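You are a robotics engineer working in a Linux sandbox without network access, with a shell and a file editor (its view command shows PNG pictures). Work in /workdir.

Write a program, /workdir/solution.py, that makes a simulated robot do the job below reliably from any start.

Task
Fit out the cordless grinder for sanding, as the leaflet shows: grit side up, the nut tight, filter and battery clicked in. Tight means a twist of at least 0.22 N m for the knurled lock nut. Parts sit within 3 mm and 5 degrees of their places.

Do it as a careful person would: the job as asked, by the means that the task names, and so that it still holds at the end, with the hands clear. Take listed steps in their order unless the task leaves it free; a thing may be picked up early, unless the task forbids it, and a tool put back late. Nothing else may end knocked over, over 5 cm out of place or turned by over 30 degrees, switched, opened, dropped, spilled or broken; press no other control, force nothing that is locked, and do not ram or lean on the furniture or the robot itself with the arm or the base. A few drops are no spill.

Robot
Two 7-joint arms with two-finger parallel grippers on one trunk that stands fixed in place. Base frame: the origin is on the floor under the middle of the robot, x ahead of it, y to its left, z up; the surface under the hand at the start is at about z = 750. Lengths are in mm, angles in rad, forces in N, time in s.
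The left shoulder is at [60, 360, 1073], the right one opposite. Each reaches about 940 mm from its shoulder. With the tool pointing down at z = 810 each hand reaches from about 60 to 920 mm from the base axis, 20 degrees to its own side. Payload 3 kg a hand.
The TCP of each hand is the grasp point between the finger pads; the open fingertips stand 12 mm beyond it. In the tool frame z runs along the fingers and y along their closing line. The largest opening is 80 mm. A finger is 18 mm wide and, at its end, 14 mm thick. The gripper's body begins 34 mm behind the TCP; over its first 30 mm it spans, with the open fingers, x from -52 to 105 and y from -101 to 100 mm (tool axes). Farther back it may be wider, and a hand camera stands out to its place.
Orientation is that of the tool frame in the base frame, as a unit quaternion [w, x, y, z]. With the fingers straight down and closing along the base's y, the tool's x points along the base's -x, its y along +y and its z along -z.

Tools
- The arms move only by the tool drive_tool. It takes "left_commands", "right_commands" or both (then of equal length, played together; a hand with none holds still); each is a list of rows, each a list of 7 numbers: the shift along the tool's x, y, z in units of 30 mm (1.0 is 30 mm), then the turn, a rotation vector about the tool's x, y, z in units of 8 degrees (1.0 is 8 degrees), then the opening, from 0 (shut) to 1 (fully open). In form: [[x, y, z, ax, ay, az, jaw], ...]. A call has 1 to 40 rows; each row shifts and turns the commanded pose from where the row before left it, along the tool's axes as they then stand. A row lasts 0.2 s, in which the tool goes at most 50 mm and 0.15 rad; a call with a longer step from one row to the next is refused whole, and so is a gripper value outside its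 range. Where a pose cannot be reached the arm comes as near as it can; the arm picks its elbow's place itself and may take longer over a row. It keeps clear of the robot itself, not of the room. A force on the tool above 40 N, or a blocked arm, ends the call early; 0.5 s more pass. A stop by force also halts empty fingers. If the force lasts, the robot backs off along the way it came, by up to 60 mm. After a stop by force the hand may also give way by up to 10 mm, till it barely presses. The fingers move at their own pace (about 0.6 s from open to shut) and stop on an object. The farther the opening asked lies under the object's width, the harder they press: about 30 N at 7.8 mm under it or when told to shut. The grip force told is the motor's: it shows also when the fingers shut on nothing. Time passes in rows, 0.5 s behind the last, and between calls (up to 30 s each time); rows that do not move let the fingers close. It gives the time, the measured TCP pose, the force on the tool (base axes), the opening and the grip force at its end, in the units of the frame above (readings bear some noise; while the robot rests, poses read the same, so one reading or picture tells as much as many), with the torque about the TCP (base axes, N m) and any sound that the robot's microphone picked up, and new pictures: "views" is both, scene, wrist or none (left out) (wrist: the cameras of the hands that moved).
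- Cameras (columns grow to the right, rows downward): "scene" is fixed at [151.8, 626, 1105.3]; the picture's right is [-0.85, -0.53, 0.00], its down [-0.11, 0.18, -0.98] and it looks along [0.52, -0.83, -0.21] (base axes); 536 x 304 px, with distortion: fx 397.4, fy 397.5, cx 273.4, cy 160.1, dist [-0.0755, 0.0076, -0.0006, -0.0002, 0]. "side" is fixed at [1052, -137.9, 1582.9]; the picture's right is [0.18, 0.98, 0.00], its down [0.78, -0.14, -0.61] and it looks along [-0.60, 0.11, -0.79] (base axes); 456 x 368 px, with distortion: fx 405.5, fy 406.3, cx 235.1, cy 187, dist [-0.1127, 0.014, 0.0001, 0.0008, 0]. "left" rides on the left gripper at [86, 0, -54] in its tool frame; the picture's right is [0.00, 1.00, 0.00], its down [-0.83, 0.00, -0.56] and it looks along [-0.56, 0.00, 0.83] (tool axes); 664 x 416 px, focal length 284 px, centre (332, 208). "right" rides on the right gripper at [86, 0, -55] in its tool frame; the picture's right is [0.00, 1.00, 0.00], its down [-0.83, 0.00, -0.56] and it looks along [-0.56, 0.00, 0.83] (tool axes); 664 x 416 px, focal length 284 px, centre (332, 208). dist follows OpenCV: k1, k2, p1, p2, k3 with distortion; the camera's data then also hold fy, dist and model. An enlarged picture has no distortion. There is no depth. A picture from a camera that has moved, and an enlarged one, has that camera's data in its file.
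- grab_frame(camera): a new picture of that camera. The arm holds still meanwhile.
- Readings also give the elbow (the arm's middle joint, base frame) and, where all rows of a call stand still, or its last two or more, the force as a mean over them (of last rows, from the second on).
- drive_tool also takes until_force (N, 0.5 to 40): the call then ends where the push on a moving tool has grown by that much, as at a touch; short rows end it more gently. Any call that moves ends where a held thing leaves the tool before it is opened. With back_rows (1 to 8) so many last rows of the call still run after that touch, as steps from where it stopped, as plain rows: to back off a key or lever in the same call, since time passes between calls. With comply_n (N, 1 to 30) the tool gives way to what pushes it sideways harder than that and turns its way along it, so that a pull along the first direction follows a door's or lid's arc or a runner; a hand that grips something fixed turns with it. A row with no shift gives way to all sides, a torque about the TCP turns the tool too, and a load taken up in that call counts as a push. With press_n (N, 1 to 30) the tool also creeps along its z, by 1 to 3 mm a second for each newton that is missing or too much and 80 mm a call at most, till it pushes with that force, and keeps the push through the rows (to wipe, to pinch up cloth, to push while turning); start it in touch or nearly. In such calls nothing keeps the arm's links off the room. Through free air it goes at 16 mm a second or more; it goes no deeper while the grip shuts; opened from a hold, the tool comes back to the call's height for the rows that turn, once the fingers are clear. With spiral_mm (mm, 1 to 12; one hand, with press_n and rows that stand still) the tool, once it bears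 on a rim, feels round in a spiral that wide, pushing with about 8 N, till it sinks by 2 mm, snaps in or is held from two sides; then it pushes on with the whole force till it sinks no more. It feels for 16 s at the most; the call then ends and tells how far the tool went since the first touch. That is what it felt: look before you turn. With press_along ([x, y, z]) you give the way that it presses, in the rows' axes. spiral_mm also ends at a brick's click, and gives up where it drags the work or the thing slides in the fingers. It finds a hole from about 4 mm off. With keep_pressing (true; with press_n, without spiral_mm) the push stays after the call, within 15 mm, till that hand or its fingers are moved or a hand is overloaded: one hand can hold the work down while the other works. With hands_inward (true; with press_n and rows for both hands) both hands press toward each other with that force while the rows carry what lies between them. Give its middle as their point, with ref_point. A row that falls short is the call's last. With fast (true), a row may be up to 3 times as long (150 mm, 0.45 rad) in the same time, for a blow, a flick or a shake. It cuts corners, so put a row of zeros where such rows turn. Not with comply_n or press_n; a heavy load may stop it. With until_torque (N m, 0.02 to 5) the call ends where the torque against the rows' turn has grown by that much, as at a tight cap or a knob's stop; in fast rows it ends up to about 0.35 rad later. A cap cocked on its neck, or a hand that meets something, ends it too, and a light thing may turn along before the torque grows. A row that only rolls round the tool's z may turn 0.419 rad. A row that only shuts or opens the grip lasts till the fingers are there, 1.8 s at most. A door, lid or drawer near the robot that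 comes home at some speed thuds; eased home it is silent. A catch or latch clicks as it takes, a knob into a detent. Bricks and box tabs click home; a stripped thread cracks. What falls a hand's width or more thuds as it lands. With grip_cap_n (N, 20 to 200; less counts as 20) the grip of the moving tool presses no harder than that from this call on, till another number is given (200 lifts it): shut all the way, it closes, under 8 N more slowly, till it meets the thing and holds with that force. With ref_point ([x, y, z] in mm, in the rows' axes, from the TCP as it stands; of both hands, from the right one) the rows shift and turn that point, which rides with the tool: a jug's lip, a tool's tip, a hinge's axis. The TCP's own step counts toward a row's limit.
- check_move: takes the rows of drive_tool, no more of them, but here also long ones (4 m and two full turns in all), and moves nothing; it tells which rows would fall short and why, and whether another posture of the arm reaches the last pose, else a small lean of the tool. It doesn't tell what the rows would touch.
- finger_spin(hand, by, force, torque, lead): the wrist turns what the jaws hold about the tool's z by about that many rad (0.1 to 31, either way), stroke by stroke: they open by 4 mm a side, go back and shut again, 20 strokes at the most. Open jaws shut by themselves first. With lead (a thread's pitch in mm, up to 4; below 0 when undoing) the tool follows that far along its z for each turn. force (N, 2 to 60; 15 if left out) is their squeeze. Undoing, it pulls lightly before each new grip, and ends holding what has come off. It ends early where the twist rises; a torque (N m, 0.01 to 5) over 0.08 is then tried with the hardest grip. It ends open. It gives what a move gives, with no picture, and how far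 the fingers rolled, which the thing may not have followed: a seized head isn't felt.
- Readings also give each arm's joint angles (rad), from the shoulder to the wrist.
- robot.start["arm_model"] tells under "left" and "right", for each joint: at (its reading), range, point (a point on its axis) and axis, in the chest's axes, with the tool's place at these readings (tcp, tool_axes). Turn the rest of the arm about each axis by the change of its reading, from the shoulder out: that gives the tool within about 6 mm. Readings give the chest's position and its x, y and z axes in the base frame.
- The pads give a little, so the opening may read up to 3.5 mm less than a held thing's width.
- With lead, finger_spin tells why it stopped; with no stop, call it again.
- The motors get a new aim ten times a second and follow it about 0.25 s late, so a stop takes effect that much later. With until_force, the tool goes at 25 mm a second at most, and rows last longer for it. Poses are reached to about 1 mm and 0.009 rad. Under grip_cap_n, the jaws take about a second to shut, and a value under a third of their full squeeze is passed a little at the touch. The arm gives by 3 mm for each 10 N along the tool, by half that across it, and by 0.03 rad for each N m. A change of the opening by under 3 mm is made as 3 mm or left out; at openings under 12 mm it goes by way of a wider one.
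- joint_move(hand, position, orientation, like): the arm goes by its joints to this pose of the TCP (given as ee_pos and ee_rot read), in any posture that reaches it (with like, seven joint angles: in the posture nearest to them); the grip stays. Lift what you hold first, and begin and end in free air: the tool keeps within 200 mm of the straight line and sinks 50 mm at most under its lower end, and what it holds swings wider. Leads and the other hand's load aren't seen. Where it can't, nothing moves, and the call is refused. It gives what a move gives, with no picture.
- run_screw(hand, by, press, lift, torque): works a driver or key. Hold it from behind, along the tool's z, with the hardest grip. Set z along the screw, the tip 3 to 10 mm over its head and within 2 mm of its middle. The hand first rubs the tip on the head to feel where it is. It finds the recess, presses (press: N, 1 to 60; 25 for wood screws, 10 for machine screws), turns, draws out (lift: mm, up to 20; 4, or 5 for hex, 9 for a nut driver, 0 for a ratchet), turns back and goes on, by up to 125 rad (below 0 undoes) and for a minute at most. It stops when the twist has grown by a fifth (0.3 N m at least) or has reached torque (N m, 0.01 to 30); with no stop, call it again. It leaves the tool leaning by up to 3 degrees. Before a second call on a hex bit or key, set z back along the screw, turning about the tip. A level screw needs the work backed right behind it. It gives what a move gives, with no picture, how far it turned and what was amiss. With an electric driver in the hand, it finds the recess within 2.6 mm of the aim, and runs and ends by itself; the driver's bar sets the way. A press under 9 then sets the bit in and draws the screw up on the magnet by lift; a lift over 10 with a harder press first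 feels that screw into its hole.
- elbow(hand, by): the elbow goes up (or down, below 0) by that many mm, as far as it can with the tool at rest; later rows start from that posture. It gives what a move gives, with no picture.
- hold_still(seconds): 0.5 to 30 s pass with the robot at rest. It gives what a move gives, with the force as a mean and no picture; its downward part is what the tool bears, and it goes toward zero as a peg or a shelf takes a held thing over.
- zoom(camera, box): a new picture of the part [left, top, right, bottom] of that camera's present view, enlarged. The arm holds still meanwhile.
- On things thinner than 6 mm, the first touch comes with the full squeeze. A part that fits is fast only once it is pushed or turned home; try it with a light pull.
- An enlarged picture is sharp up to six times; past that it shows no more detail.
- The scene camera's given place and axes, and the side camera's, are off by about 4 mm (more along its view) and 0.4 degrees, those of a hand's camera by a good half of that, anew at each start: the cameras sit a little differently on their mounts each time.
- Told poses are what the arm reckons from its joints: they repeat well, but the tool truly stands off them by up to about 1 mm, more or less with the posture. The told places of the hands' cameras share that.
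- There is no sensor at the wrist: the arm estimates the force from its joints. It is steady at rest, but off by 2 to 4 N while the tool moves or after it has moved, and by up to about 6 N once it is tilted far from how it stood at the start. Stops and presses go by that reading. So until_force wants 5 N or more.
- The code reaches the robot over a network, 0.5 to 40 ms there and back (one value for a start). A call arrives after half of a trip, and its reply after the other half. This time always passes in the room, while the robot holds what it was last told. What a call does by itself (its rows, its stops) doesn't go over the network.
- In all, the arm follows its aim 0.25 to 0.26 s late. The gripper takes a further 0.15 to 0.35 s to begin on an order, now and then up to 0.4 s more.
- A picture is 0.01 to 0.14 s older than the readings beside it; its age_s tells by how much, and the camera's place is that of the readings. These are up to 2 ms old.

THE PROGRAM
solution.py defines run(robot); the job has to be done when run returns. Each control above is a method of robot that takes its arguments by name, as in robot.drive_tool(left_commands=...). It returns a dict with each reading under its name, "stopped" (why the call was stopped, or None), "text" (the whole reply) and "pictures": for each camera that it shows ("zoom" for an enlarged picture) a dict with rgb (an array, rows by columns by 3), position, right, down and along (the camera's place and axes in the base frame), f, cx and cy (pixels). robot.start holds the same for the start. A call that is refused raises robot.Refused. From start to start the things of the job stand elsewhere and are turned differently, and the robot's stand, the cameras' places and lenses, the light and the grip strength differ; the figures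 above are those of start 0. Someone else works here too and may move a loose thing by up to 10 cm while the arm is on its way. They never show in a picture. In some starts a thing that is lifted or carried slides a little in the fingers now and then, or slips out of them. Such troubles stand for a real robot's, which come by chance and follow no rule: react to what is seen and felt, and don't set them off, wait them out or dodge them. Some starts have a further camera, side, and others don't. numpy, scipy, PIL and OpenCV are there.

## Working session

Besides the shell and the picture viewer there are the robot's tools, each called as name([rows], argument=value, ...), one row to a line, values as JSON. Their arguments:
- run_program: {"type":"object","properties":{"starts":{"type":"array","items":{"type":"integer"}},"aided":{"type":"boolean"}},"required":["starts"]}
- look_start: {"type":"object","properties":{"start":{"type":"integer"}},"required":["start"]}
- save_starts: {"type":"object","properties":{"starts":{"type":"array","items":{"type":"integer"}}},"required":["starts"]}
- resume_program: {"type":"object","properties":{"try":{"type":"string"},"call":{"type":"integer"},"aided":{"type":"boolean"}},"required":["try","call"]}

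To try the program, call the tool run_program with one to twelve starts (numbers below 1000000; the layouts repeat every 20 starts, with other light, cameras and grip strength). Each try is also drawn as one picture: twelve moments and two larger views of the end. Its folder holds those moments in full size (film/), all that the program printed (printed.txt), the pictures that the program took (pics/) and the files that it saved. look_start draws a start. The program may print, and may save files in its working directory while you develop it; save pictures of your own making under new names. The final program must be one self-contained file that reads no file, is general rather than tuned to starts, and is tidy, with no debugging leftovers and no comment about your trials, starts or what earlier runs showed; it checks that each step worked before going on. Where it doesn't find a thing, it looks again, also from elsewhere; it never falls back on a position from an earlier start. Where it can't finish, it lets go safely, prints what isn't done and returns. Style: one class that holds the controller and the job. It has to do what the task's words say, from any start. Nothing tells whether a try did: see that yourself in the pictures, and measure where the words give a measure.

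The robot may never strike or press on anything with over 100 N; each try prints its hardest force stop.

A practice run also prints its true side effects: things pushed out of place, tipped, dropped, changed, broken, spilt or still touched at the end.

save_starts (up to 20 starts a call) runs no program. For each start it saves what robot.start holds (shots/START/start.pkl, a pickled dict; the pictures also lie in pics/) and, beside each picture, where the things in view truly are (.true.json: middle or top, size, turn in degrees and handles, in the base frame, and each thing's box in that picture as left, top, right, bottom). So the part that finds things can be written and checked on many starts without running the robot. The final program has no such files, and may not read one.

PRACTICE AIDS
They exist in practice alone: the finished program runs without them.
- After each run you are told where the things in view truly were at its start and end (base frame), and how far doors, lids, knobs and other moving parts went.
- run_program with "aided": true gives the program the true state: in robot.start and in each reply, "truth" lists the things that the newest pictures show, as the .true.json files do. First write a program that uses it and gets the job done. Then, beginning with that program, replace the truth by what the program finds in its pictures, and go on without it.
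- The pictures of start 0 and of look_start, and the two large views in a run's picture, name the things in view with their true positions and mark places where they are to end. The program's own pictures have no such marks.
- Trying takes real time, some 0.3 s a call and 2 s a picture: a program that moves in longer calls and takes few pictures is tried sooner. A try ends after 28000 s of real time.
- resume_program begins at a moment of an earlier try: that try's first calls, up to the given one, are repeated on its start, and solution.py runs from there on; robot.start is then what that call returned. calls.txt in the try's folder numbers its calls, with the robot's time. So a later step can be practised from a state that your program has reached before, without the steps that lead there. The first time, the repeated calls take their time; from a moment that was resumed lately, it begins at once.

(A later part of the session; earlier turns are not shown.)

```bash
cd /workdir && sed -n 1,400p src/e_job.py
```

```text
class GrinderJob:
    """Drives the robot through the job.  A step that fails raises RuntimeError with the reason."""

    def __init__(self, robot):
        self.robot = robot
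        self.reading = dict(robot.start)
        self.hand = "right"
        self.jaw = {hand: 80.0 for hand in SIDES}
        self.cameras = {hand: {} for hand in SIDES}
        self.lenses = {camera: (np.array(picture["rgb"].shape[1::-1]), picture["f"])
                       for camera, picture in robot.start["pictures"].items()}
        self.kit = None
        self.watch = None  # the kit's pose as the other hand's camera sees it, while that looks on
        self.places = {}   # name of a part: its pose in the kit's frame
        self.held = None   # part, hand, and the part's pose in that hand's tool frame
        self.fitted = []   # names of the parts that are on the grinder
        self.sounds = ""   # what has been heard

    # ------------------------------------------------------------ moving

    def call(self, control, **arguments):
        try:
            reply = getattr(self.robot, control)(**arguments)
        except self.robot.Refused as refusal:
            raise RuntimeError(f"{control} was refused: {refusal}") from refusal
        self.reading.update(reply)
        self.sounds += str(reply.get("heard", ""))
        return reply

    def tool_of(self, hand):
        w, x, y, z = self.reading[hand + "_ee_rot"]
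        return frame(self.reading[hand + "_ee_pos"], Rotation.from_quat([x, y, z, w]).as_matrix())

    @property
    def tool(self):
        return self.tool_of(self.hand)

    @property
    def opening(self):
        return self.reading[self.hand + "_opening"]

    @property
    def other(self):
        return OTHER[self.hand]

    @property
    def loaded(self):
        return self.held is not None and self.held.hand == self.hand

    def rows(self, poses):
        """The commands that take the hand from each pose to the next."""
        steps = [inverse(a) @ b for a, b in zip(poses, poses[1:])]
        return {self.hand + "_commands":
                [np.r_[step[:3, 3] / 30, rotvec(step) / 8, self.jaw[self.hand] / 80].tolist() for step in steps]}

    def drive(self, *poses, step=40, turn_step=7.5, **options):
        """Go in straight lines through the poses."""
        path = [self.tool] + subdivide([self.tool, *poses], step, turn_step)
        for first in range(0, len(path) - 1, 40):
            reply = self.call("drive_tool", **self.rows(path[first:first + 41]), **options)
            if reply["stopped"]:
                break
        return reply

    def go(self, *poses, **options):
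        """Go through the poses and make sure that the hand got to the last."""
        for way in (poses, poses[-1:]):
            stopped = self.drive(*way, **options)["stopped"]
            short, sweep = gap(self.tool, poses[-1])
            if not stopped and short < 3 and sweep < 2:
                return
            if stopped or short > 15:
                break
        raise RuntimeError(stopped or f"the {self.hand} hand fell short by {short:.0f} mm and {sweep:.0f} degrees")

    def nudge(self, shift, **options):
        """Shift the hand slowly along the kit's axes."""
        return self.drive(frame(self.kit[:3, :3] @ shift) @ self.tool, step=0.6, **options)

    def grip(self, opening, **options):
        self.jaw[self.hand] = min(opening, 80)
        return self.drive(self.tool, self.tool, self.tool, **options)

    def things(self, but=None):
        """All that is known to stand about, as (shape, pose)."""
        fixed = [(KIT, self.kit), (LEAFLET, self.kit @ LEAFLET_POSE), (HAND, self.tool_of(self.other))]
        parts = [(part, self.kit @ self.places[part.name]) for part in PARTS if part.name in self.places]
        if self.held:
            parts.append((self.held.part, self.tool_of(self.held.hand) @ self.held.pose))
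        return [(thing, pose) for thing, pose in fixed + parts if thing is not but]

    def obstacles(self, but=None):
        return self.things(self.held.part if self.loaded else but) + [(BENCH, self.kit)]

    def body_room(self, hand, tool, but=None):
        """Free room about a hand's body and forearm."""
        things = [(thing, pose) for thing, pose in self.obstacles(but) if thing is not HAND or hand == self.hand]
        return min(room(apply(tool, HAND_SKIN), things), room(arm_posture(hand, tool).links, things, 85) - 60)

    def finger_room(self, tool, opening, but=None):
        return room(apply(tool, finger_skin(opening)), self.obstacles(but))

    def room_at(self, tool):
        """Free room about the whole hand and what it holds."""
        free = min(self.body_room(self.hand, tool), self.finger_room(tool, max(self.opening, self.jaw[self.hand])))
        if self.loaded:
            free = min(free, room(apply(tool @ self.held.pose, self.held.part.skin), self.obstacles()))
        return free

    def in_reach(self, poses):
        path = [self.tool] + subdivide([self.tool, *poses], 1000, 60)
        return "fall short" not in self.call("check_move", **self.rows(path))["text"]

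    def routes(self, goal):
        """Groups of ever higher ways to a pose; a way has up to three legs: up, across and down.

        On the later ones the fingers point down in between, which keeps the wrist off its stops.
        """
        start = self.tool
        half = blend(start, goal, 0.5)
        yield [[[goal]]]
        for back, between in itertools.product((0, 80, 160), (
                [half], [fingers_down(half)], [fingers_down(start), fingers_down(goal)])):
            poses = [start, *(frame(-back * X) @ between), goal]
            tops = max(start[2, 3], goal[2, 3]) + np.array([0, 30, 70, 120, 180])
            across = [even_roll(self.hand, [frame((top - pose[2, 3]) * Z) @ pose for pose in poses]) for top in tops]
            yield [[way[:1], way[1:], [goal]] for way in across]

    def travel(self, goal):
        """Go to a pose by a way on which nothing is touched, with a wide berth if there is room for it."""
        ends = [(pose, self.room_at(pose) - 1) for pose in (self.tool, goal)]

        def is_free(route):
            way = subdivide(sum(route, [self.tool]), 15, 8)
            needs = [min(berth, *(free + gap(pose, end)[0] / 10 for end, free in ends)) for pose in way]
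            return (all(strain(self.hand, pose) < np.inf for pose in way[2:-2])
                    and all(self.room_at(pose) >= need for pose, need in zip(way, needs)))

        for berth, group in itertools.product((15, 4), self.routes(goal)):
            route = next(filter(is_free, group), None)
            if route and self.in_reach(sum(route, [])):
                for leg in route:
                    if max(gap(self.tool, leg[-1])) > 1:
                        self.go(*leg, step=25 if self.loaded else 40)
                return
        raise RuntimeError(f"no free way for the {self.hand} hand")

    def park(self, hand):
        """Take a hand out of the way, with its arm in an easy posture."""
        self.hand = hand
        rest = frame((400, 470 * SIDES[hand] - 80, 1150)) @ DOWN
        if gap(self.tool, rest)[0] > 20:
            self.travel(rest)
        if abs(self.reading[hand + "_joint angles"][2]) > 0.6:
            self.call("joint_move", hand=hand, position=rest[:3, 3].tolist(), orientation=[0, 0, 1, 0],
                      like=REST_JOINTS)

    def use(self, hand):
        """Make a hand the working one, with the other one parked."""
        self.park(OTHER[hand])
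        self.hand = hand

    # ------------------------------------------------------------ looking

    def picture(self, around=None, hand=None, offset=np.eye(4)):
        """A view from a hand, the working one if none is named, enlarged around the points if any are given."""
        hand = hand or self.hand
        if around is None:
            picture = self.call("grab_frame", camera=hand)["pictures"][hand]
        else:
            size, f = self.lenses[hand]
            local = apply(inverse(self.tool_of(hand) @ CAMERA), around)
            pixels = np.clip(f * local[:, :2] / np.maximum(local[:, 2:], 20) + size / 2, 0, size)
            half = size / 2 * np.clip(((np.ptp(pixels, axis=0) + 40) / size).max(), 0.2, 1)
            middle = np.clip((pixels.min(0) + pixels.max(0)) / 2, half, size - half)
            corners = np.r_[middle - half, middle + half].round().astype(int).tolist()
            picture = self.call("zoom", camera=hand, box=corners)["pictures"]["zoom"]
        return make_view(picture, self.tool_of(hand), self.reading[hand + "_opening"], offset, **self.cameras[hand])

    def set_up(self):
        """Calibrate both hand cameras and find the grinder."""
        for x, y in ((540, 190), (470, 260), (580, 140)):
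            views = []
            for self.hand, side in SIDES.items():
                self.go(frame((x, side * y, 1110)) @ turn(Y, 10) @ DOWN)
                view = self.picture()
                mount, support = find_mount(view)
                if support > 0.6 and not self.cameras[self.hand]:
                    self.cameras[self.hand] = {"mount": mount, "white": white_of(view)}
                views.append(self.picture())
            found = find_kit(views)
            if found.merit > 0.5 and all(self.cameras.values()):
                self.kit = found.pose
                self.places = {PAD.name: frame(PAD_POST), DISC.name: frame(DISC_POST)}
                return
        raise RuntimeError("the grinder was not found")

    def sight_kit(self, *views):
        """Take a whole view and measure the kit's pose anew in it and in the given ones."""
        views, others = [self.picture(), *views], self.things(but=KIT)
        level = about(apply(self.tool, 30 * Z), swing(self.kit[:3, 2], Z)) @ self.kit
        found = fit(KIT, level, views, others, (2, 2, 1.5, 0.2, 0.2, 0.4))
        if found.support < 0.7 and found.count > 200:
            guesses = [(level @ turn(Z, yaw), grid(20, 2)) for yaw in range(-4, 5)]
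            pushed = best_pose(KIT, guesses, views, others, (4, 4, 1.5, 0.2, 0.2, 1), 2.5, tries=3)
            found = pushed if pushed.support > found.support + 0.08 else found
        if found.support > 0.5 and found.count > 60:
            self.kit = found.pose
        return views[0]

    def sight_spindle(self, view, slack=(1.5, 1.5, 0.2)):
        """Shift the kit's pose to where a view shows the spindle: the grinder has play in its cradle."""
        found = fit(SPINDLE, self.kit, [view], self.things(but=KIT), (*slack, 0.01, 0.01, 0.01), (2, 1.2, 0.8, 0.5))
        if found.support > 0.5 and found.count > 20:
            self.kit = found.pose

    def look_at(self, spot, way=330, hands=tuple(SIDES)):
        """Bring a camera over a spot of the kit's frame and give its view."""
        options = []
        for hand, lean, yaw in itertools.product(hands, (15, 25, 35, 45), (0, 30, 60)):
            pose = aim(apply(self.kit, spot), way, lean, -SIDES[hand] * yaw)
            cost = strain(hand, pose) + lean / 5 + yaw / 20 + (hand != self.hand) - self.body_room(hand, pose)
            options.append(Record(hand=hand, pose=pose, merit=-cost))
        choice = best(options)
        if not self.held:
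            self.use(choice.hand)
        self.travel(choice.pose)
        if self.opening < 75:
            self.grip(80)
        return self.sight_kit()

    def sight(self, part, pose, slack=(4, 4, 1, 2, 2, 6)):
        """Measure a part that should be near a pose of the kit's frame, in an enlarged picture."""
        views, others = [self.picture(apply(self.kit @ pose, part.skin))], self.things(but=part)
        found = best_pose(part, [(self.kit @ pose, grid(4, 1))], views, others, slack, 1.5, tries=2)
        return found if found.merit > SURE else polish(part, found, views, others, (5, 5, 3, 10, 10, 10))

    def search(self, part, view):
        """Search a view for a part, confirm it in an enlarged picture and note its place."""
        others, spots = self.things(but=part), 3 if part.period else 10
        likely = likely_spots(part, self.kit, view, others, 3 * spots)
        for first in range(0, len(likely), spots):
            rough = [find_resting(part, self.kit, spot, [view], others, 24) for spot in likely[first:first + spots]]
            for guess in sorted(rough, key=lambda found: -found.merit)[:3]:
                if guess.merit > 0.5:
                    close = [self.picture(apply(guess.pose, part.skin))]
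                    spot = apply(inverse(self.kit) @ guess.pose, part.middle)
                    found = find_resting(part, self.kit, spot, close, others, 16, tries=12)
                    found = polish(part, found, close, others, (5, 5, 3, 10, 10, 10))
                    if found.merit > SURE:
                        self.places[part.name] = inverse(self.kit) @ found.pose
                        return

    def take_stock(self, view, wanted):
        """Check the loose parts that a view should show, and search it for missing or wanted ones."""
        for part in PARTS:
            pose = self.places.get(part.name)
            if (pose is not None and part.name not in self.fitted
                    and share_in_sight(part, self.kit @ pose, view, self.things(but=part)) > 0.8):
                found = self.sight(part, pose)
                self.places[part.name] = inverse(self.kit) @ found.pose
                if found.merit < LIKELY:
                    del self.places[part.name]
                    wanted = wanted + [part]
        for part in wanted:
            if part.name not in self.places:
                self.search(part, view)

    def survey(self, wanted, near=None):
        """Look about, from one place after another, till the wanted parts are found."""
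        spots = np.array(LOOKOUTS, float)
        if near is not None:
            spots = np.vstack([near * (1, 1, 0), spots[np.linalg.norm(spots - near, axis=1).argsort()]])
        for spot in np.vstack([spots, spots + (70, 45, 0), spots - (70, 45, 0)]):
            self.take_stock(self.look_at(np.minimum(spot, (60, 420, 0))), wanted)
            missing = [part.name for part in wanted if part.name not in self.places]
            if not missing:
                return
        raise RuntimeError("not found: " + ", ".join(missing))

    def sight_held(self):
        """Measure how the held part sits in the fingers, and give the view of the hand that holds it."""
        part, axes = self.held.part, self.tool[:3, :3]
        pose, others = self.tool @ self.held.pose, self.things(but=part)
        views = [self.picture(apply(pose, part.skin))]
        found = rate(part, fit(part, pose, views, others, (2, 1, 2, 2, 5, 2), (2.5, 1.5, 1, 0.7, 0.5), axes=axes),
                     views, others)
        if found.merit < SURE:
            slips = [turn(X, a / 2) if part.by_rim else turn(Y, a) for a in range(-30, 31, 5)]
            shifts = grid(12, 1.5) @ axes[:, [0, 2, 1]].T
            guesses = [(self.tool @ slip @ self.held.pose, shifts) for slip in slips]
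            slipped = best_pose(part, guesses, views, others, (3, 1, 3, 3, 6, 3), 1.5, axes=axes)
            found = slipped if slipped.merit > found.merit + 0.04 else found
        if self.watch is not None:
            above = [self.picture(apply(found.pose, part.skin), self.other, self.kit @ inverse(self.watch))]
            found = best_pose(part, [(found.pose, grid(9, 1.5))], above, [], (5, 5, 0.03, 0.05, 0.05, 1), 1.5, 1)
        if found.merit < 0.4:
            raise RuntimeError(f"the {part.name} is not to be seen in the fingers")
        self.held.pose = inverse(self.tool) @ found.pose
        return views[0]

    # ------------------------------------------------------------ taking and setting down

    def awkwardness(self, hand, tool, grip, part, but=None):
        """The cost of a hand's coming to a grip; infinite where it would touch something."""
        cost = strain(hand, tool) + (np.inf if angle(tool[:3, 2], -Z) > 65 else 0)
        for pose in (tool, tool @ frame(-STAND_OFF / 2 * Z), tool @ frame(-STAND_OFF * Z)):
            if cost < np.inf:
                free = min(self.body_room(hand, pose, but),
                           2 * self.finger_room(frame(6 * Z) @ pose, grip.width + SPARE, part))
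                cost += np.inf if free < 4 else max(0, 12 - free) / 2
        return cost

    def choose_grip(self, part, pose, choices, targets):
        """The easiest hand and grip to take a part from a pose to one of the (pose, cost) targets, or None."""
        picks = [(grip.cost + strain(hand, self.kit @ pose @ grip.pose), hand, grip)
                 for hand in SIDES for grip in choices]
        plan, least = None, np.inf
        for bound, hand, grip in sorted(picks, key=lambda pick: pick[0]):
            if bound >= least:
                break
            taking = grip.cost + self.awkwardness(hand, self.kit @ pose @ grip.pose, grip, part) + (hand != self.hand)
            for target, cost in targets:
                cost += taking + gap(pose, target)[1] / 120
                if cost + strain(hand, self.kit @ target @ grip.pose) < least:
                    cost += self.awkwardness(hand, self.kit @ target @ grip.pose, grip, part, but=part)
                    if cost < least:
                        plan, least = Record(hand=hand, grip=grip, target=target), cost
        return plan

    def plan_fitting(self, part):
        seats = [(part.seat @ turn(Z, yaw), 0) for yaw in range(0, 360, part.period or 15)]
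        return self.choose_grip(part, self.places[part.name], [grip for grip in part.grips if grip.fits], seats)

    def spare_places(self, part, pose):
        """Free upright poses on the board for a part, each with the cost of getting there from a pose."""
        for spot in SPARE_PLACES:
            rest = frame(spot - part.middle * (1, 1, 0) - part.skin[:, 2].min() * Z)
            free = room(apply(self.kit, [spot + 45 * Z]), self.things(but=part), 45)
            if free > 44:
                yield from ((about(spot, turn(Z, yaw)) @ rest, gap(pose, rest)[0] / 100) for yaw in range(0, 360, 30))

    def take(self, part, plan):
        """Grip a part as planned and lift it."""
        self.use(plan.hand)
        self.jaw[self.hand] = 80
        for _ in range(3):
            before = self.kit @ self.places[part.name]
            self.travel(before @ plan.grip.pose @ frame(-STAND_OFF * Z))
            self.sight_kit()
            found = self.sight(part, self.places[part.name])
            if found.merit < LIKELY:
                raise RuntimeError(f"the {part.name} is no longer where it was")
            self.places[part.name] = inverse(self.kit) @ found.pose
            if max(gap(before, found.pose)) < 4:
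                break
        tool = found.pose @ plan.grip.pose
        self.grip(plan.grip.width + SPARE)
        self.drive(tool @ frame(-25 * Z), tool, step=5, until_force=9)
        if gap(self.tool, tool)[0] > 2.5:
            raise RuntimeError(f"the fingers met something on their way to the {part.name}")
        self.grip(0)
        if not max(0.7, plan.grip.width - 6) < self.opening < plan.grip.width + 6:
            raise RuntimeError(f"the fingers did not get hold of the {part.name}")
        pose = inverse(self.tool) @ self.kit @ self.places.pop(part.name)
        self.held = Record(part=part, hand=self.hand, pose=pose, target=plan.target)
        self.go(frame(25 * Z) @ self.tool, step=8)
        self.sight_held()

    def carrying(self, pose, height=0):
        """The tool pose that holds the part this high over a pose of the kit's frame."""
        return self.kit @ frame(height * Z) @ pose @ inverse(self.held.pose)

    def held_place(self):
        return inverse(self.kit) @ self.tool @ self.held.pose

    def back_off(self):
        """Open the fingers and draw them back."""
        self.grip(self.opening + SPARE)
        self.go(self.tool @ frame(-STAND_OFF * Z), step=12)

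    def release(self):
        self.places[self.held.part.name], self.held = self.held_place(), None
        self.back_off()

    def set_down(self, target):
        self.travel(self.carrying(target, 25))
        self.sight_kit(self.sight_held())
        self.go(self.carrying(target, 8), step=10)
        self.drive(self.carrying(target, -1), step=2, until_force=7)
        self.release()

    def move_aside(self, part):
        """Stand a part upright where there is room about it."""
        pose = self.places[part.name]
        plan = self.choose_grip(part, pose, part.grips, list(self.spare_places(part, pose)))
        if plan is None:
            raise RuntimeError(f"there is no room to grip the {part.name}")
        self.take(part, plan)
        self.set_down(plan.target)
```

```bash
cd /workdir && sed -n 400,730p src/e_job.py
```

```text
        self.set_down(plan.target)

    def fetch(self, part):
        """Take a part in a grip that serves for fitting it, and give the seat to go to."""
        for _ in range(3):
            plan = self.plan_fitting(part)
            if plan:
                self.take(part, plan)
                return plan.target
            self.move_aside(part)
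        raise RuntimeError(f"no grip serves for fitting the {part.name}")

    def rim_option(self, part, hand, side, flip):
        """The flattest way to tip a part up from one side of its post, as a row of grips, or None."""
        post = self.kit @ frame(self.places[part.name][:3, 3]) @ turn(Z, side)
        path = []
        for lift in range(0, 21, 5):
            for slope in range(40, 73, 4):
                grip = rim_grip(part, lift, slope, 3)
                tool = post @ grip.pose @ flip
                if strain(hand, tool) < np.inf and self.body_room(hand, tool) > 6:
                    path.append(Record(pose=tool, width=grip.width))
                    break
            else:
                return None
        off = [post @ rim_grip(part, lift, slope).pose @ flip for lift in np.linspace(24, slope, 5)]
        return Record(hand=hand, path=path, off=off, flip=flip, merit=-slope / 4 - strain(hand, tool))

    def plan_rim(self, part):
        """The easiest hand and sides from which to take a flat part by its rim and to bring it to its seat."""
        plans = []
        for hand, flip in itertools.product(SIDES, (np.eye(4), turn(Z, 180))):
            seats = []
            for side in range(25, 156, 10):
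                seat = part.seat @ turn(Z, side)
                tool = self.kit @ frame(6 * Z) @ seat @ rim_grip(part, 0, 0).pose @ flip
                seats.append(Record(pose=seat, merit=min(self.body_room(hand, tool, part), 9) - strain(hand, tool)))
            for side in range(-125, 126, 10):
                plan = self.rim_option(part, hand, side, flip)
                if plan and best(seats).merit > -np.inf:
                    plan.target, plan.merit = best(seats).pose, plan.merit + best(seats).merit
                    plans.append(plan)
        if not plans:
            raise RuntimeError(f"there is no room to grip the {part.name}")
        return best(plans)

    def take_by_rim(self, part, plan):
        """Tip a flat part up on its post with one finger, close on its rim and lift it off."""
        self.use(plan.hand)
        place, first = self.kit @ self.places[part.name], plan.path[0]
        self.jaw[self.hand] = 80
        self.travel(first.pose @ frame(-STAND_OFF * Z))
        self.sight_kit()
        found = self.sight(part, self.places[part.name])
        if found.merit < LIKELY:
            raise RuntimeError(f"the {part.name} is no longer where it was")
        shift = frame((found.pose - place)[:3, 3])
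        self.grip(first.width + 6)
        self.go(shift @ first.pose @ frame(-25 * Z), step=10)
        self.go(shift @ first.pose, step=5, until_force=9)
        for grip in plan.path:
            self.jaw[self.hand] = grip.width
            self.drive(*3 * [shift @ grip.pose], step=3, turn_step=2)
        self.grip(0)
        self.drive(*(shift @ plan.off), step=2)
        self.go(frame(30 * Z) @ self.tool, step=5)
        del self.places[part.name]
        wedged = min((rim_grip(part, 0, skew) for skew in range(45)), key=lambda grip: abs(grip.width - self.opening))
        self.held = Record(part=part, hand=self.hand, pose=inverse(wedged.pose @ plan.flip), target=plan.target)
        self.sight_held()

    # ------------------------------------------------------------ fitting

    def line_up(self, seat, height):
        """Hold the part just over its seat, as measured in one view of both."""
        for _ in range(3):
            self.go(self.carrying(seat, height), step=8, turn_step=3)
            self.sight_kit(self.sight_held())
            if max(gap(self.tool, self.carrying(seat, height))) < 1:
                return

    def height_over(self, seat):
        return (self.held_place() - seat)[2, 3]

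    def lower(self, part, seat, home):
        """Lower the held part till it is at most home over its seat; where it stands on a rim, try beside that."""
        clear = part.entry + 4
        self.travel(self.carrying(seat, clear + 14))
        self.sight_kit(self.sight_held())
        for offset in FEELERS:
            self.line_up(seat, clear)
            aimed = frame(offset) @ seat
            self.go(self.carrying(aimed, clear - 1))
            self.drive(self.carrying(aimed, -0.5), step=2, until_force=7)
            self.sight_held()
            if self.height_over(seat) < home:
                return
            self.go(frame((clear - self.height_over(seat) + 2) * Z) @ self.tool, step=5)
        raise RuntimeError(f"the {part.name} does not go onto its seat")

    def slide_on(self, part):
        """Fit a part that lies loosely on its seat."""
        self.lower(part, self.fetch(part), 2)
        self.release()

    def fit_guard(self, part):
        """The guard overhangs its ring: drawn back against the collar, it binds there and stays level."""
        self.lower(part, self.fetch(part), 2)
        self.nudge(3 * Y, until_force=7)
        self.release()

    def prop_guard(self):
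        """Raise the tipped guard's wall with the left hand's fingertips, and keep it up."""
        tipped, level = (frame(apply(pose, GUARD_BACK)) @ PROP for pose in (self.places[GUARD.name], GUARD.seat))
        self.use("left")
        self.jaw[self.hand] = 0
        self.travel(self.kit @ frame((0, 8, 40)) @ tipped)
        self.sight_kit()
        self.go(self.kit @ frame(6 * Y) @ tipped, step=10)
        self.nudge(-9 * Y, until_force=5)
        self.nudge((level - tipped)[:3, 3] - 1.5 * Y, until_force=7)

    def level_guard(self, tilt):
        """Grip the tipped guard's ring from the front, draw it down and bind it against the collar again."""
        self.use("right")
        if tilt > 7.5:
            self.prop_guard()
        self.hand, self.jaw["right"] = "right", 58
        self.travel(self.kit @ frame(-60 * Y) @ RING_GRIP)
        self.sight_kit()
        self.go(self.kit @ frame(-12 * Y) @ RING_GRIP, step=8)
        self.drive(self.kit @ RING_GRIP, step=2, until_force=7)
        if gap(self.tool, self.kit @ RING_GRIP)[0] < 3:
            self.grip(42)
        if tilt > 7.5:
            self.hand = "left"
            self.go(self.kit @ frame(10 * Y) @ inverse(self.kit) @ self.tool, step=3)
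            self.use("right")
        self.nudge((0, -0.5, -5), until_force=12)
        self.nudge(6 * Y, until_force=12)
        self.grip(58)
        self.go(self.tool @ frame(-12 * Z), self.kit @ frame(-60 * Y) @ RING_GRIP, step=6)

    def watch_spindle(self):
        """Let the other hand's camera look down on the spindle."""
        self.hand = self.other
        self.jaw[self.hand] = 80
        self.travel(aim(apply(self.kit, SPINDLE_TOP * Z), 270, 12, -80 * SIDES[self.hand]))
        self.sight_kit()
        self.sight_spindle(self.picture(apply(self.kit, SPINDLE.skin)))
        self.hand, self.watch = self.other, self.kit

    def settle(self, pose, height=0):
        """Nudge the hand till the held part stands closely over a pose."""
        for _ in range(8):
            self.go(self.carrying(pose, height), step=4, turn_step=3)
            if np.linalg.norm((self.held_place() - pose)[:2, 3]) < 0.35:
                return

    def lay_on(self, part):
        """Bring the pad or the disc down over the spindle and draw the fingers off its rim."""
        if not self.held:
            self.take_by_rim(part, self.plan_rim(part))
        seat = self.held.target
        for slant in np.arange(0, 12, 0.5):
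            pose = frame(RIM_RADIUS * np.sin(np.radians(slant)) * Z) @ seat @ frame(slant / 30 * X) @ turn(Y, slant)
            fingers = apply(pose @ inverse(self.held.pose), finger_skin(self.opening + 2))
            if part is PAD or fingers[np.hypot(*fingers.T[:2]) < RIM_RADIUS + 1, 2].min() > seat[2, 3]:
                break
        over = SPINDLE_TOP - pose[2, 3] + 3
        self.use(self.held.hand)
        self.travel(self.carrying(frame(-65 * seat[:3, 0]) @ pose, over + 12))
        self.watch_spindle()
        self.travel(self.carrying(pose, over + 12))
        self.sight_spindle(self.picture(apply(self.kit, SPINDLE.skin)), (1.5, 1.5, 1.5))
        for offset in FEELERS:
            aimed = frame(offset) @ pose
            for _ in range(2):
                self.sight_held()
                self.settle(aimed, over)
            for height in (max(over - 8, 0), 0 if slant else 2):
                self.drive(self.carrying(aimed, height), step=1, until_force=7)
                self.sight_held()
            if self.height_over(pose) < min(over - 5, 8):
                break
            self.go(frame((over + 4 - self.height_over(pose)) * Z) @ self.tool, step=4)
        else:
            raise RuntimeError(f"the {part.name} does not go over the spindle")
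        self.places[part.name], self.held, self.watch = seat, None, None
        self.grip(self.opening + 4)
        self.go(frame(-30 * (self.kit @ seat)[:3, 0]) @ self.tool, step=3)
        self.hand = self.other

    def twist(self, axis, sweep, lead=0.0, **options):
        """Turn the hand clockwise about the z of a pose, as far as the wrist allows, and give how far that was."""
        limits = SIDES[self.hand] * np.subtract(self.reading[self.hand + "_joint angles"][6], ROLL_RANGE)
        sweep = np.clip(sweep, *sorted(np.degrees(limits)))
        poses = [axis @ frame(-lead * a / 360 * Z) @ turn(Z, -a) @ inverse(axis) @ self.tool
                 for a in np.linspace(0, sweep, 5)]
        return np.inf if self.drive(*poses, turn_step=19, fast=True, **options)["stopped"] else sweep

    def run_down(self, part):
        """Turn the nut, which is held on the spindle's tip, down the thread in long strokes."""
        axis, turned = self.kit @ frame(self.held_place()[:3, 3]), 0
        self.places[part.name], self.held = part.seat, None
        self.nudge(-Z)
        while turned < FREE_RUN:
            if turned:
                self.twist(axis, -360)
                self.grip(0)
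            turned = min(FREE_RUN, turned + self.twist(axis, FREE_RUN + 1 - turned, PITCH, until_torque=0.2))
            self.grip(48, grip_cap_n=20 if turned < FREE_RUN else 200)
            upright = swing(self.tool[:3, 2], -axis[:3, 2]) @ self.tool
            self.go(frame(apply(axis, (8 - PITCH * turned / 360) * Z), upright[:3, :3]))

    def screw_on(self, part):
        self.lower(part, self.fetch(part), 9.9)
        self.run_down(part)
        for _ in range(4):
            stopped = self.call("finger_spin", hand=self.hand, by=15, force=20, torque=TIGHT, lead=PITCH)["stopped"]
            if stopped:
                break
        self.back_off()
        if "rose to the torque" not in str(stopped):
            raise RuntimeError(f"the {part.name} did not become tight")

    def click_in(self, part):
        """Fit a part that has to be pressed home."""
        seat = self.fetch(part)
        self.sounds = ""
        self.lower(part, seat, 12)
        for force in (18, 28, 36):
            if "snap" not in self.sounds:
                self.drive(self.carrying(seat, -force / 2), step=1, until_force=force)
        if "snap" not in self.sounds:
            raise RuntimeError(f"the {part.name} does not click in")
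        self.release()

    # ------------------------------------------------------------ the job

    def inspect(self, part):
        """Measure how far a fitted part is off its seat, in mm and in degrees."""
        seat = self.places[part.name] if part is FILTER else part.seat
        poses = [about(GUARD_PIVOT, turn(X, -tilt)) @ seat for tilt in range(0, 15 if part is GUARD else 1, 2)]
        for way in (None, 250, 200, 320):
            if way:
                self.look_at(seat[:3, 3], way)
            views = [self.picture(apply(self.kit @ seat, part.skin))]
            found = best_pose(part, [(self.kit @ pose, grid(3, 1)) for pose in poses], views, self.things(but=part),
                              (2, 2, 2, 3, 3, 3), 1.5)
            if found.merit > (LIKELY if way else SURE):
                place = self.places[part.name] = inverse(self.kit) @ found.pose
                return (np.linalg.norm(apply(place, part.middle) - apply(part.seat, part.middle)),
                        angle(place[:3, 2], Z))
        del self.places[part.name]
        raise RuntimeError(f"the {part.name} is not on its seat")

    def keep_guard_level(self):
        for _ in range(4):
            self.look_at(GUARD.seat[:3, 3], 250)
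            tilt = self.inspect(GUARD)[1]
            if tilt < 3:
                return
            self.level_guard(tilt)
        raise RuntimeError("the guard does not stay level")

    def let_go(self):
        """Put the held part down on a free place of the board."""
        part, place = self.held.part, self.held_place()
        grip = Record(pose=inverse(self.held.pose), width=self.opening)
        targets = [Record(pose=pose, merit=-cost - gap(place, pose)[1] / 120
                          - self.awkwardness(self.hand, self.carrying(pose), grip, part))
                   for pose, cost in self.spare_places(part, place)]
        self.set_down(best(targets).pose)

    def recover(self):
        """Get the hands clear after a failed step."""
        self.watch = None
        if self.held:
            self.hand = self.held.hand
            try:
                self.sight_held()
            except RuntimeError:
                self.held = None
        if not self.held:
            self.back_off()
        elif not self.held.part.by_rim:
            self.let_go()

    def install(self, part, step):
        """Fit a part by a step, and check it; after a failure, find the part again and start over."""
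        near = None
        for attempt in range(ATTEMPTS):
            try:
                if attempt:
                    near = apply(inverse(self.kit), self.tool[:3, 3])
                    self.recover()
                if not self.held and (attempt or part.name not in self.places):
                    self.survey([part], near)
                step(part)
                way, tilt = self.inspect(part)
                if part is GUARD and way < 6 or way < 3 and tilt < 5:
                    return
                raise RuntimeError(f"the {part.name} is {way:.1f} mm and {tilt:.0f} degrees off its seat")
            except RuntimeError as trouble:
                print(f"Fitting the {part.name}: {trouble}.")
        raise RuntimeError(f"the {part.name} could not be fitted")

    def run(self):
        steps = (self.fit_guard, self.slide_on, self.lay_on, self.lay_on, self.screw_on, self.click_in, self.click_in)
        try:
            self.set_up()
            self.survey([BATTERY, GUARD, FLANGE, FILTER, NUT])
            for part, step in zip(PARTS, steps):
                self.install(part, step)
                self.fitted.append(part.name)
                if part is GUARD or NUT.name in self.fitted:
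                    self.keep_guard_level()
                if part.by_rim:
                    self.park(self.hand)
        except RuntimeError as trouble:
            print(f"Stopped: {trouble}. Not fitted:", ", ".join(p.name for p in PARTS if p.name not in self.fitted))
        for hand in SIDES:
            self.park(hand)


def run(robot):
    GrinderJob(robot).run()
```

```bash
cd /workdir && cat dev/wrap.py dev/m_all.py dev/m_g.py dev/m_h.py tools/core.py tools/ed.py tools/lg.sh tools/tr.py tools/show.py tools/fake.py; du -sh runs; df -h . | tail -1
```

```text
# ======== dev only
import pickle as _pk, time as _time, traceback as _tb, zlib as _z
np.set_printoptions(precision=2, suppress=True, linewidth=170)
class Rec:
    def __init__(s,robot): s.r=robot; s.start=robot.start; s.Refused=robot.Refused; s.log=[]; s.truth={}; s.note(robot.start); s.t0=_time.time(); s.tcall=0; s.out=[]; s.states={}; s.job=None
    def note(s,r):
        for t in r.get('truth') or []: s.truth[t['name']]=t
    def __getattr__(s,n):
        def f(**k):
            t=_time.time()
            try: r=getattr(s.r,n)(**k)
            except s.Refused as e: s.log.append((n,k,str(e))); s.say('REFUSED',n,str(e)[:200]); raise
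            s.tcall+=_time.time()-t
            s.log.append((n,k,r)); s.note(r)
            return r
        return f
    def say(s,*a): s.out.append('[%d] '%(len(s.log)+BASE)+' '.join(str(x) for x in a))
    def save(s):
        if 'replay' in vars(s.r): print('\n'.join(s.out)); return
        def slim(r):
            if isinstance(r,str): return r
            r=dict(r); r['pictures']={c:{k:v for k,v in p.items() if k!='rgb'} for c,p in (r.get('pictures') or {}).items()}; return r
        _pk.dump((slim(s.start),[(n,k,slim(r)) for n,k,r in s.log]),open('rec.pkl','wb'))
        if s.job: snap(s,s.job); _pk.dump(s.states,open('states.pkl','wb'))
        s.say('real %.0f s, in calls %.0f'%(_time.time()-s.t0,s.tcall))
        open('log.txt','w').write('\n'.join(s.out)+'\n')
TN={'guard':'disc guard','flange':'brass inner flange','backing pad':'rubber backing pad','fibre disc':'red fibre disc','lock nut':'knurled lock nut','filter':'orange dust filter','battery':'battery pack'}
def cmp(rb,part,f):
    t=rb.truth.get(TN[part.name])
    if f is None: return 'None'
    c=apply(f.pose,part.middle); fw=-f.pose[:3,1]
    return '%s merit %.2f at %s yaw %.1f tilt %.1f'%(part.name,f.merit,c,np.degrees(np.arctan2(fw[1],fw[0])),angle(f.pose[:3,2],Z))+(' | err %s true yaw %s tilt %s'%(c-t['centre'],t['yaw'],t['tilt']) if t else '')
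def run(robot):
    rb=Rec(robot)
    try: main(rb)
    except Exception: print(_tb.format_exc()[-100:]); rb.say('TRACE',[(f.name,f.lineno) for f in _tb.extract_tb(__import__('sys').exc_info()[2]) if f.name!='g'],_tb.format_exc().splitlines()[-1])
    finally: rb.save()
def short(v):
    if isinstance(v,np.ndarray) and v.shape==(4,4): return '<%s %s>'%(v[:3,3].round(1),rotvec(v).round(1))
    if hasattr(v,'name') and hasattr(v,'solids'): return v.name
    if hasattr(v,'rgb'): return 'view'
    if callable(v): return ''
    if hasattr(v,'path'): return '{%s %s %s}'%(v.hand,short(v.path[-1].pose),short(v.target))
    if isinstance(v,Record): return '{'+' '.join('%s=%s'%(k,short(x)) for k,x in vars(v).items())+'}'
    if isinstance(v,(list,tuple)): return '['+','.join(short(x) for x in v[:4])+']'
    if isinstance(v,float): return '%.2f'%v
    return str(v)
QUIET='call tool_of rows drive go grip things obstacles body_room finger_room room_at in_reach routes picture awkwardness choose_grip spare_places carrying held_place use park rim_option nudge height_over is_over_seat'.split()
def snap(rb,j):
    d={k:v for k,v in vars(j).items() if k!='robot' and not callable(v)}
    d['reading']={k:v for k,v in j.reading.items() if k.startswith(('left','right'))}
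    if j.held: d['held']=Record(**{**vars(j.held),'part':j.held.part.name})
    rb.states[len(rb.log)+BASE]=_z.compress(_pk.dumps(d))
def traced(rb):
    rb.start={'pictures':{},**rb.start}; j=GrinderJob(rb); depth=[0]; rb.job=j
    if STATE:
        d=_pk.loads(_z.decompress(bytes.fromhex(STATE))); vars(j).update(d); j.reading.update(rb.start); rb.start=dict(j.reading)
        if j.held: j.held.part=[p for p in PARTS if p.name==j.held.part][0]; j.hand=j.held.hand
    def wrap(n,f):
        def g(*a,**k):
            t=_time.time(); i=len(rb.out); rb.say(' '*depth[0]+n,*map(short,a)); depth[0]+=1; k0=j.kit; c0=len(rb.log)
            try: r=f(*a,**k)
            except RuntimeError as e: rb.out[i]+=' !! '+str(e).split('; the comm')[0][-50:]; raise
            finally: depth[0]-=1
            x=''
            if n in('sight_kit','sight_spindle'): p=apply(inverse(k0)@j.tool,30*Z); x='moved %s kit %s s%.2f n%d'%(apply(j.kit,p)-apply(k0,p),short(j.kit),FIT[0].support,FIT[0].count)
            if n=='sight_held': x='in hand %s at %s m%.2f'%(short(j.held.pose),short(j.held_place()),LAST[0].merit)
            if n=='settle': x='%d calls, at %s'%(len(rb.log)-c0,short(j.held_place()))
            if n=='travel': x='%d calls j %s e %s'%(len(rb.log)-c0,np.round(j.reading[j.hand+'_joint angles'],1),np.round(j.reading[j.hand+'_elbow']))
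            if n=='search': x=short(j.places.get(a[0].name))
            if n=='sight': x='%s m%.2f n%d'%(short(inverse(j.kit)@r.pose),r.merit,r.count)
            elif r is not None and not x: x=short(r)
            rb.out[i]+=' -> '+x+(' (%.0fs)'%(_time.time()-t) if _time.time()-t>4 else '')
            return r
        return g
    for n,f in vars(GrinderJob).items():
        if callable(f) and n[0]!='_' and n not in QUIET: setattr(j,n,wrap(n,getattr(j,n)))
    c=j.call
    def call(control,**k):
        snap(rb,j); r=c(control,**k); h=j.hand
        if control in('grab_frame','zoom'): return r
        if control=='check_move':
            if 'fall short' in r['text']: rb.say(' '*depth[0]+'CHECK',r['text'][:230].replace('\n',' ').replace('(1 is at the shoulder)','').replace('another posture of the arm reaches the last pose','AP').replace('hand would fall short',''))
            return r
        o={a:b for a,b in k.items() if 'commands' not in a}; F=np.array(r[h+'_force'])
        extra={a:b for a,b in r.items() if not a.startswith(('left','right','chest')) and not a.startswith('stopped') and a not in('clock','text','pictures','truth')}
        if o or r['stopped'] or extra or np.abs(F).max()>6 or abs(r[h+'_opening']-OP.get(h,0))>.5:
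            rb.say(' '*depth[0]+'*',control if control!='drive_tool' else h,o or '',apply(inverse(j.kit if j.kit is not None else np.eye(4)),j.tool[:3,3]).round(1),'F',F,'o',r[h+'_opening'],extra or '',(r['stopped'] or '').replace('the force on the tool changed by as much as was asked','TOUCH').split('; the commanded')[0])
        OP[h]=r[h+'_opening']
        return r
    j.call=call
    return j
LAST=[None]; OP={}; FIT=[None]
_fit=fit
def fit(*a,**k):
    FIT[0]=_fit(*a,**k); return FIT[0]
_rate=rate
def rate(*a):
    LAST[0]=_rate(*a); return LAST[0]
def main(rb):
    traced(rb).run()
def main(rb):
    j=traced(rb); j.keep_guard_level()
    for p in (FILTER,BATTERY): j.install(p,j.click_in); j.fitted.append(p.name); j.keep_guard_level()
def main(rb):
    j=traced(rb); j.fetch=lambda p:None; j.lower=lambda *a:None
    j.screw_on(NUT); j.inspect(NUT); j.keep_guard_level()
import glob,pickle,sys,json,time
for _f in sorted(glob.glob('/workdir/src/*.py')): exec(compile(open(_f).read(),_f,'exec'))
np.set_printoptions(precision=2, suppress=True, linewidth=170)
def rpose(r,h):
    q=r[h+'_ee_rot']; return frame(r[h+'_ee_pos'],Rotation.from_quat([*q[1:],q[0]]).as_matrix())
def load(f,mount=None):
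    p=pickle.load(open(f,'rb')); r=p['read']
    h=min(('left','right'),key=lambda h:np.linalg.norm(np.array(r[h+'_ee_pos'])-p['position']))
    v=make_view(p,rpose(r,h),r[h+'_opening'],np.eye(4),np.eye(4) if mount is None else mount[h]); v.hand=h; v.name=f; v.truth=p.get('truth'); v.pic=p
    return v
def draw(v,things,others=(),sc=1,gain=1.4):
    im=(255*(v.rgb[:,:,::-1]/255)**(1/gain)).astype(np.uint8); im=cv2.resize(im,None,fx=sc,fy=sc,interpolation=cv2.INTER_CUBIC)
    for i,(s,p) in enumerate(things):
        P,A,rim=visible_edges(s,p,v,[t for j,t in enumerate(things) if j!=i]+list(others))
        for q,r in zip(project(v,P)[0],rim): cv2.circle(im,tuple(np.round(((q+.5)*sc-.5)*8).astype(int)),6,(0,0,255) if r else (255,255,0),-1,cv2.LINE_AA,3)
    return im[::-1,::-1].copy()
def mont(ims,cols,out='/tmp/m.png'):
    H=max(i.shape[0] for i in ims);W=max(i.shape[1] for i in ims)
    M=np.zeros((-(-len(ims)//cols)*H,cols*W,3),np.uint8)
    for k,i in enumerate(ims): M[k//cols*H:k//cols*H+i.shape[0],k%cols*W:k%cols*W+i.shape[1]]=i
    cv2.imwrite(out,M)

import os
sys.path.insert(0,'/workdir/tools')
from truth import truth
TN={'guard':'disc guard','flange':'brass inner flange','backing pad':'rubber backing pad','fibre disc':'red fibre disc','lock nut':'knurled lock nut','filter':'orange dust filter','battery':'battery pack'}
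def run_pics(d):
    """pictures of a run, with readings if there is a record"""
    fs=[f for f in sorted(glob.glob(d+'/pics/*.png'),key=lambda f:int(os.path.basename(f).split('_')[0])) if not os.path.basename(f).startswith('000')]
    out=[]
    if os.path.exists(d+'/rec.pkl'):
        st,log=pickle.load(open(d+'/rec.pkl','rb')); read=dict(st); base=min(pickle.load(open(d+'/states.pkl','rb'))) if os.path.exists(d+'/states.pkl') else 0; i=len(fs)-sum(len(r['pictures']) for n,k,r in log if not isinstance(r,str))
        for c,(n,k,r) in enumerate(log):
            if isinstance(r,str): continue
            read.update(r)
            for cam,p in r['pictures'].items():
                h=k['camera']; out.append(Record(file=fs[i],p=p,hand=h,tool=rpose(read,h),opening=read[h+'_opening'],call=c+1+base,zoom=cam=='zoom',truth={t['name']:t for t in r.get('truth') or []})); i+=1
    else:
        h=None
        for f in fs:
            p=json.load(open(f[:-4]+'.json')); c=f[:-4].split('_')[-1]; h=h if c=='zoom' else c
            cam=frame(p['position'],np.column_stack([p[k] for k in('right','down','along')]))
            out.append(Record(file=f,p=p,hand=h,tool=cam@inverse(CAMERA),opening=79.9,call=0,zoom=c=='zoom',truth={}))
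    return out
def pview(q,cams=None):
    p=dict(q.p); p['rgb']=cv2.imread(q.file)[:,:,::-1]
    v=make_view(p,q.tool,q.opening,**(cams[q.hand] if cams else {})); v.name=q.file; return v
def run_setup(d):
    P=run_pics(d); c=d+'/setup.pkl'
    if not os.path.exists(c):
        cams={}
        for h in('left','right'):
            v=pview([q for q in P if q.hand==h][0]); cams[h]=dict(mount=find_mount(v)[0],white=white_of(v))
        kit=find_kit([pview([q for q in P if q.hand==h][0],cams) for h in cams]).pose
        pickle.dump((cams,kit),open(c,'wb'))
    return (P,*pickle.load(open(c,'rb')))
def fixed(kit): return [(KIT,kit),(LEAFLET,kit@LEAFLET_POSE),(PAD,kit@frame(PAD_POST)),(DISC,kit@frame(DISC_POST))]
import zlib
def state(d,c):
    return Record(**pickle.loads(zlib.decompress(pickle.load(open(d+'/states.pkl','rb'))[c])))
def sh(v): return '<%s %s>'%(v[:3,3].round(2),rotvec(v).round(1))
def gv(d,name):
    q=[q for q in run_pics(d) if name in q.file][0]; S=pickle.load(open(d+'/states.pkl','rb')); s=state(d,q.call)
    return pview(q,s.cameras),s
def job_at(d,c):
    class R: start={'pictures':{}}
    j=GrinderJob(R); vars(j).update(vars(state(d,c)))
    if j.held: j.held.part=[p for p in PARTS if p.name==j.held.part][0]
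    return j
def cv_(d,c):
    q=[q for q in run_pics(d) if q.call==c][0]; return pview(q,state(d,c).cameras)
def sub(f,a,b,n=1):
    f='/workdir/'+f; s=open(f).read(); assert a in s,(f,a); open(f,'w').write(s.replace(a,b,n))
def method(name,text,f='src/e_job.py'):
    """replace a method or function (up to the next def or rule at the same indent)"""
    import re
    f='/workdir/'+f; s=open(f).read()
    m=re.search(r'^( *)def %s\('%name,s,re.M); assert m,name; ind=m.group(1)
    e=re.compile(r'\n\n+(?=%s\S)'%(' {0,%d}'%len(ind))).search(s,m.end())
    open(f,'w').write(s[:m.start()]+text.strip('\n')+(s[e.start():] if e else '\n\n\n') if text.strip() else s[:m.start()]+s[e.end():])
#!/bin/bash
# lg.sh run [from-pattern]
sed -e 's/\([^] ]\)  */\1 /g; s/\[ /[/g; s/ \]/]/g; s/ -> $//; s/\]  */] /g' /workdir/runs/$1/log.txt | cut -c1-${W:-210}
# tr.py run name : truth of a thing along a run
exec(open('/workdir/tools/core.py').read())
for d in sys.argv[2:]:
    d='/workdir/runs/'+d; st,log=pickle.load(open(d+'/rec.pkl','rb')); base=min(pickle.load(open(d+'/states.pkl','rb'))); last=None
    for c,(n,k,r) in enumerate(log):
        if isinstance(r,str): continue
        for t in r.get('truth') or []:
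            if sys.argv[1] in t['name']:
                s=(t['centre'],t.get('yaw'),t.get('tilt'))
                if s!=last: print(d[-11:],c+1+base,r.get('clock'),*s); last=s
# show.py run scale cols calls...
exec(open('/workdir/tools/core.py').read())
d='/workdir/runs/'+sys.argv[1]; P=run_pics(d); cs=[int(c) for c in sys.argv[4:]] or [q.call for q in P]
ims=[]
for q in P:
    if q.call in cs:
        im=draw(pview(q),[],sc=float(sys.argv[2])); cv2.putText(im,str(q.call)+q.hand[0],(5,15),0,.5,(0,255,255)); ims.append(im)
mont(ims,int(sys.argv[3]))
exec(open('/workdir/tools/core.py').read())
def layout(s):
    T={}
    for k in (s,s+20): T.update(truth(k))
    b=np.array(T['red fibre disc']['centre'])-(110,45,37) if 'red fibre disc' in T else np.array(T['cordless grinder']['centre'])-(-1,109,65)
    class R: start={'pictures':{},'left_ee_pos':[400,380,1150],'right_ee_pos':[400,-380,1150],'left_ee_rot':[0,0,1,0],'right_ee_rot':[0,0,1,0],'left_opening':80,'right_opening':80}
    j=GrinderJob(R); j.kit=frame((*b[:2],768))
    c=lambda n:np.array(T[TN[n]]['centre'])-j.kit[:3,3]
    j.places={'guard':GUARD.seat,'flange':FLANGE.seat,PAD.name:frame(PAD_POST),DISC.name:frame(DISC_POST),'lock nut':frame(c('lock nut')),'filter':frame((105,-105,0)),
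      'battery':frame(c('battery'))@(turn(X,90) if T[TN['battery']]['tilt']>45 else np.eye(4))}
    return j
800M	runs
/dev/vda        252G  2.4G   79G   3% /
```

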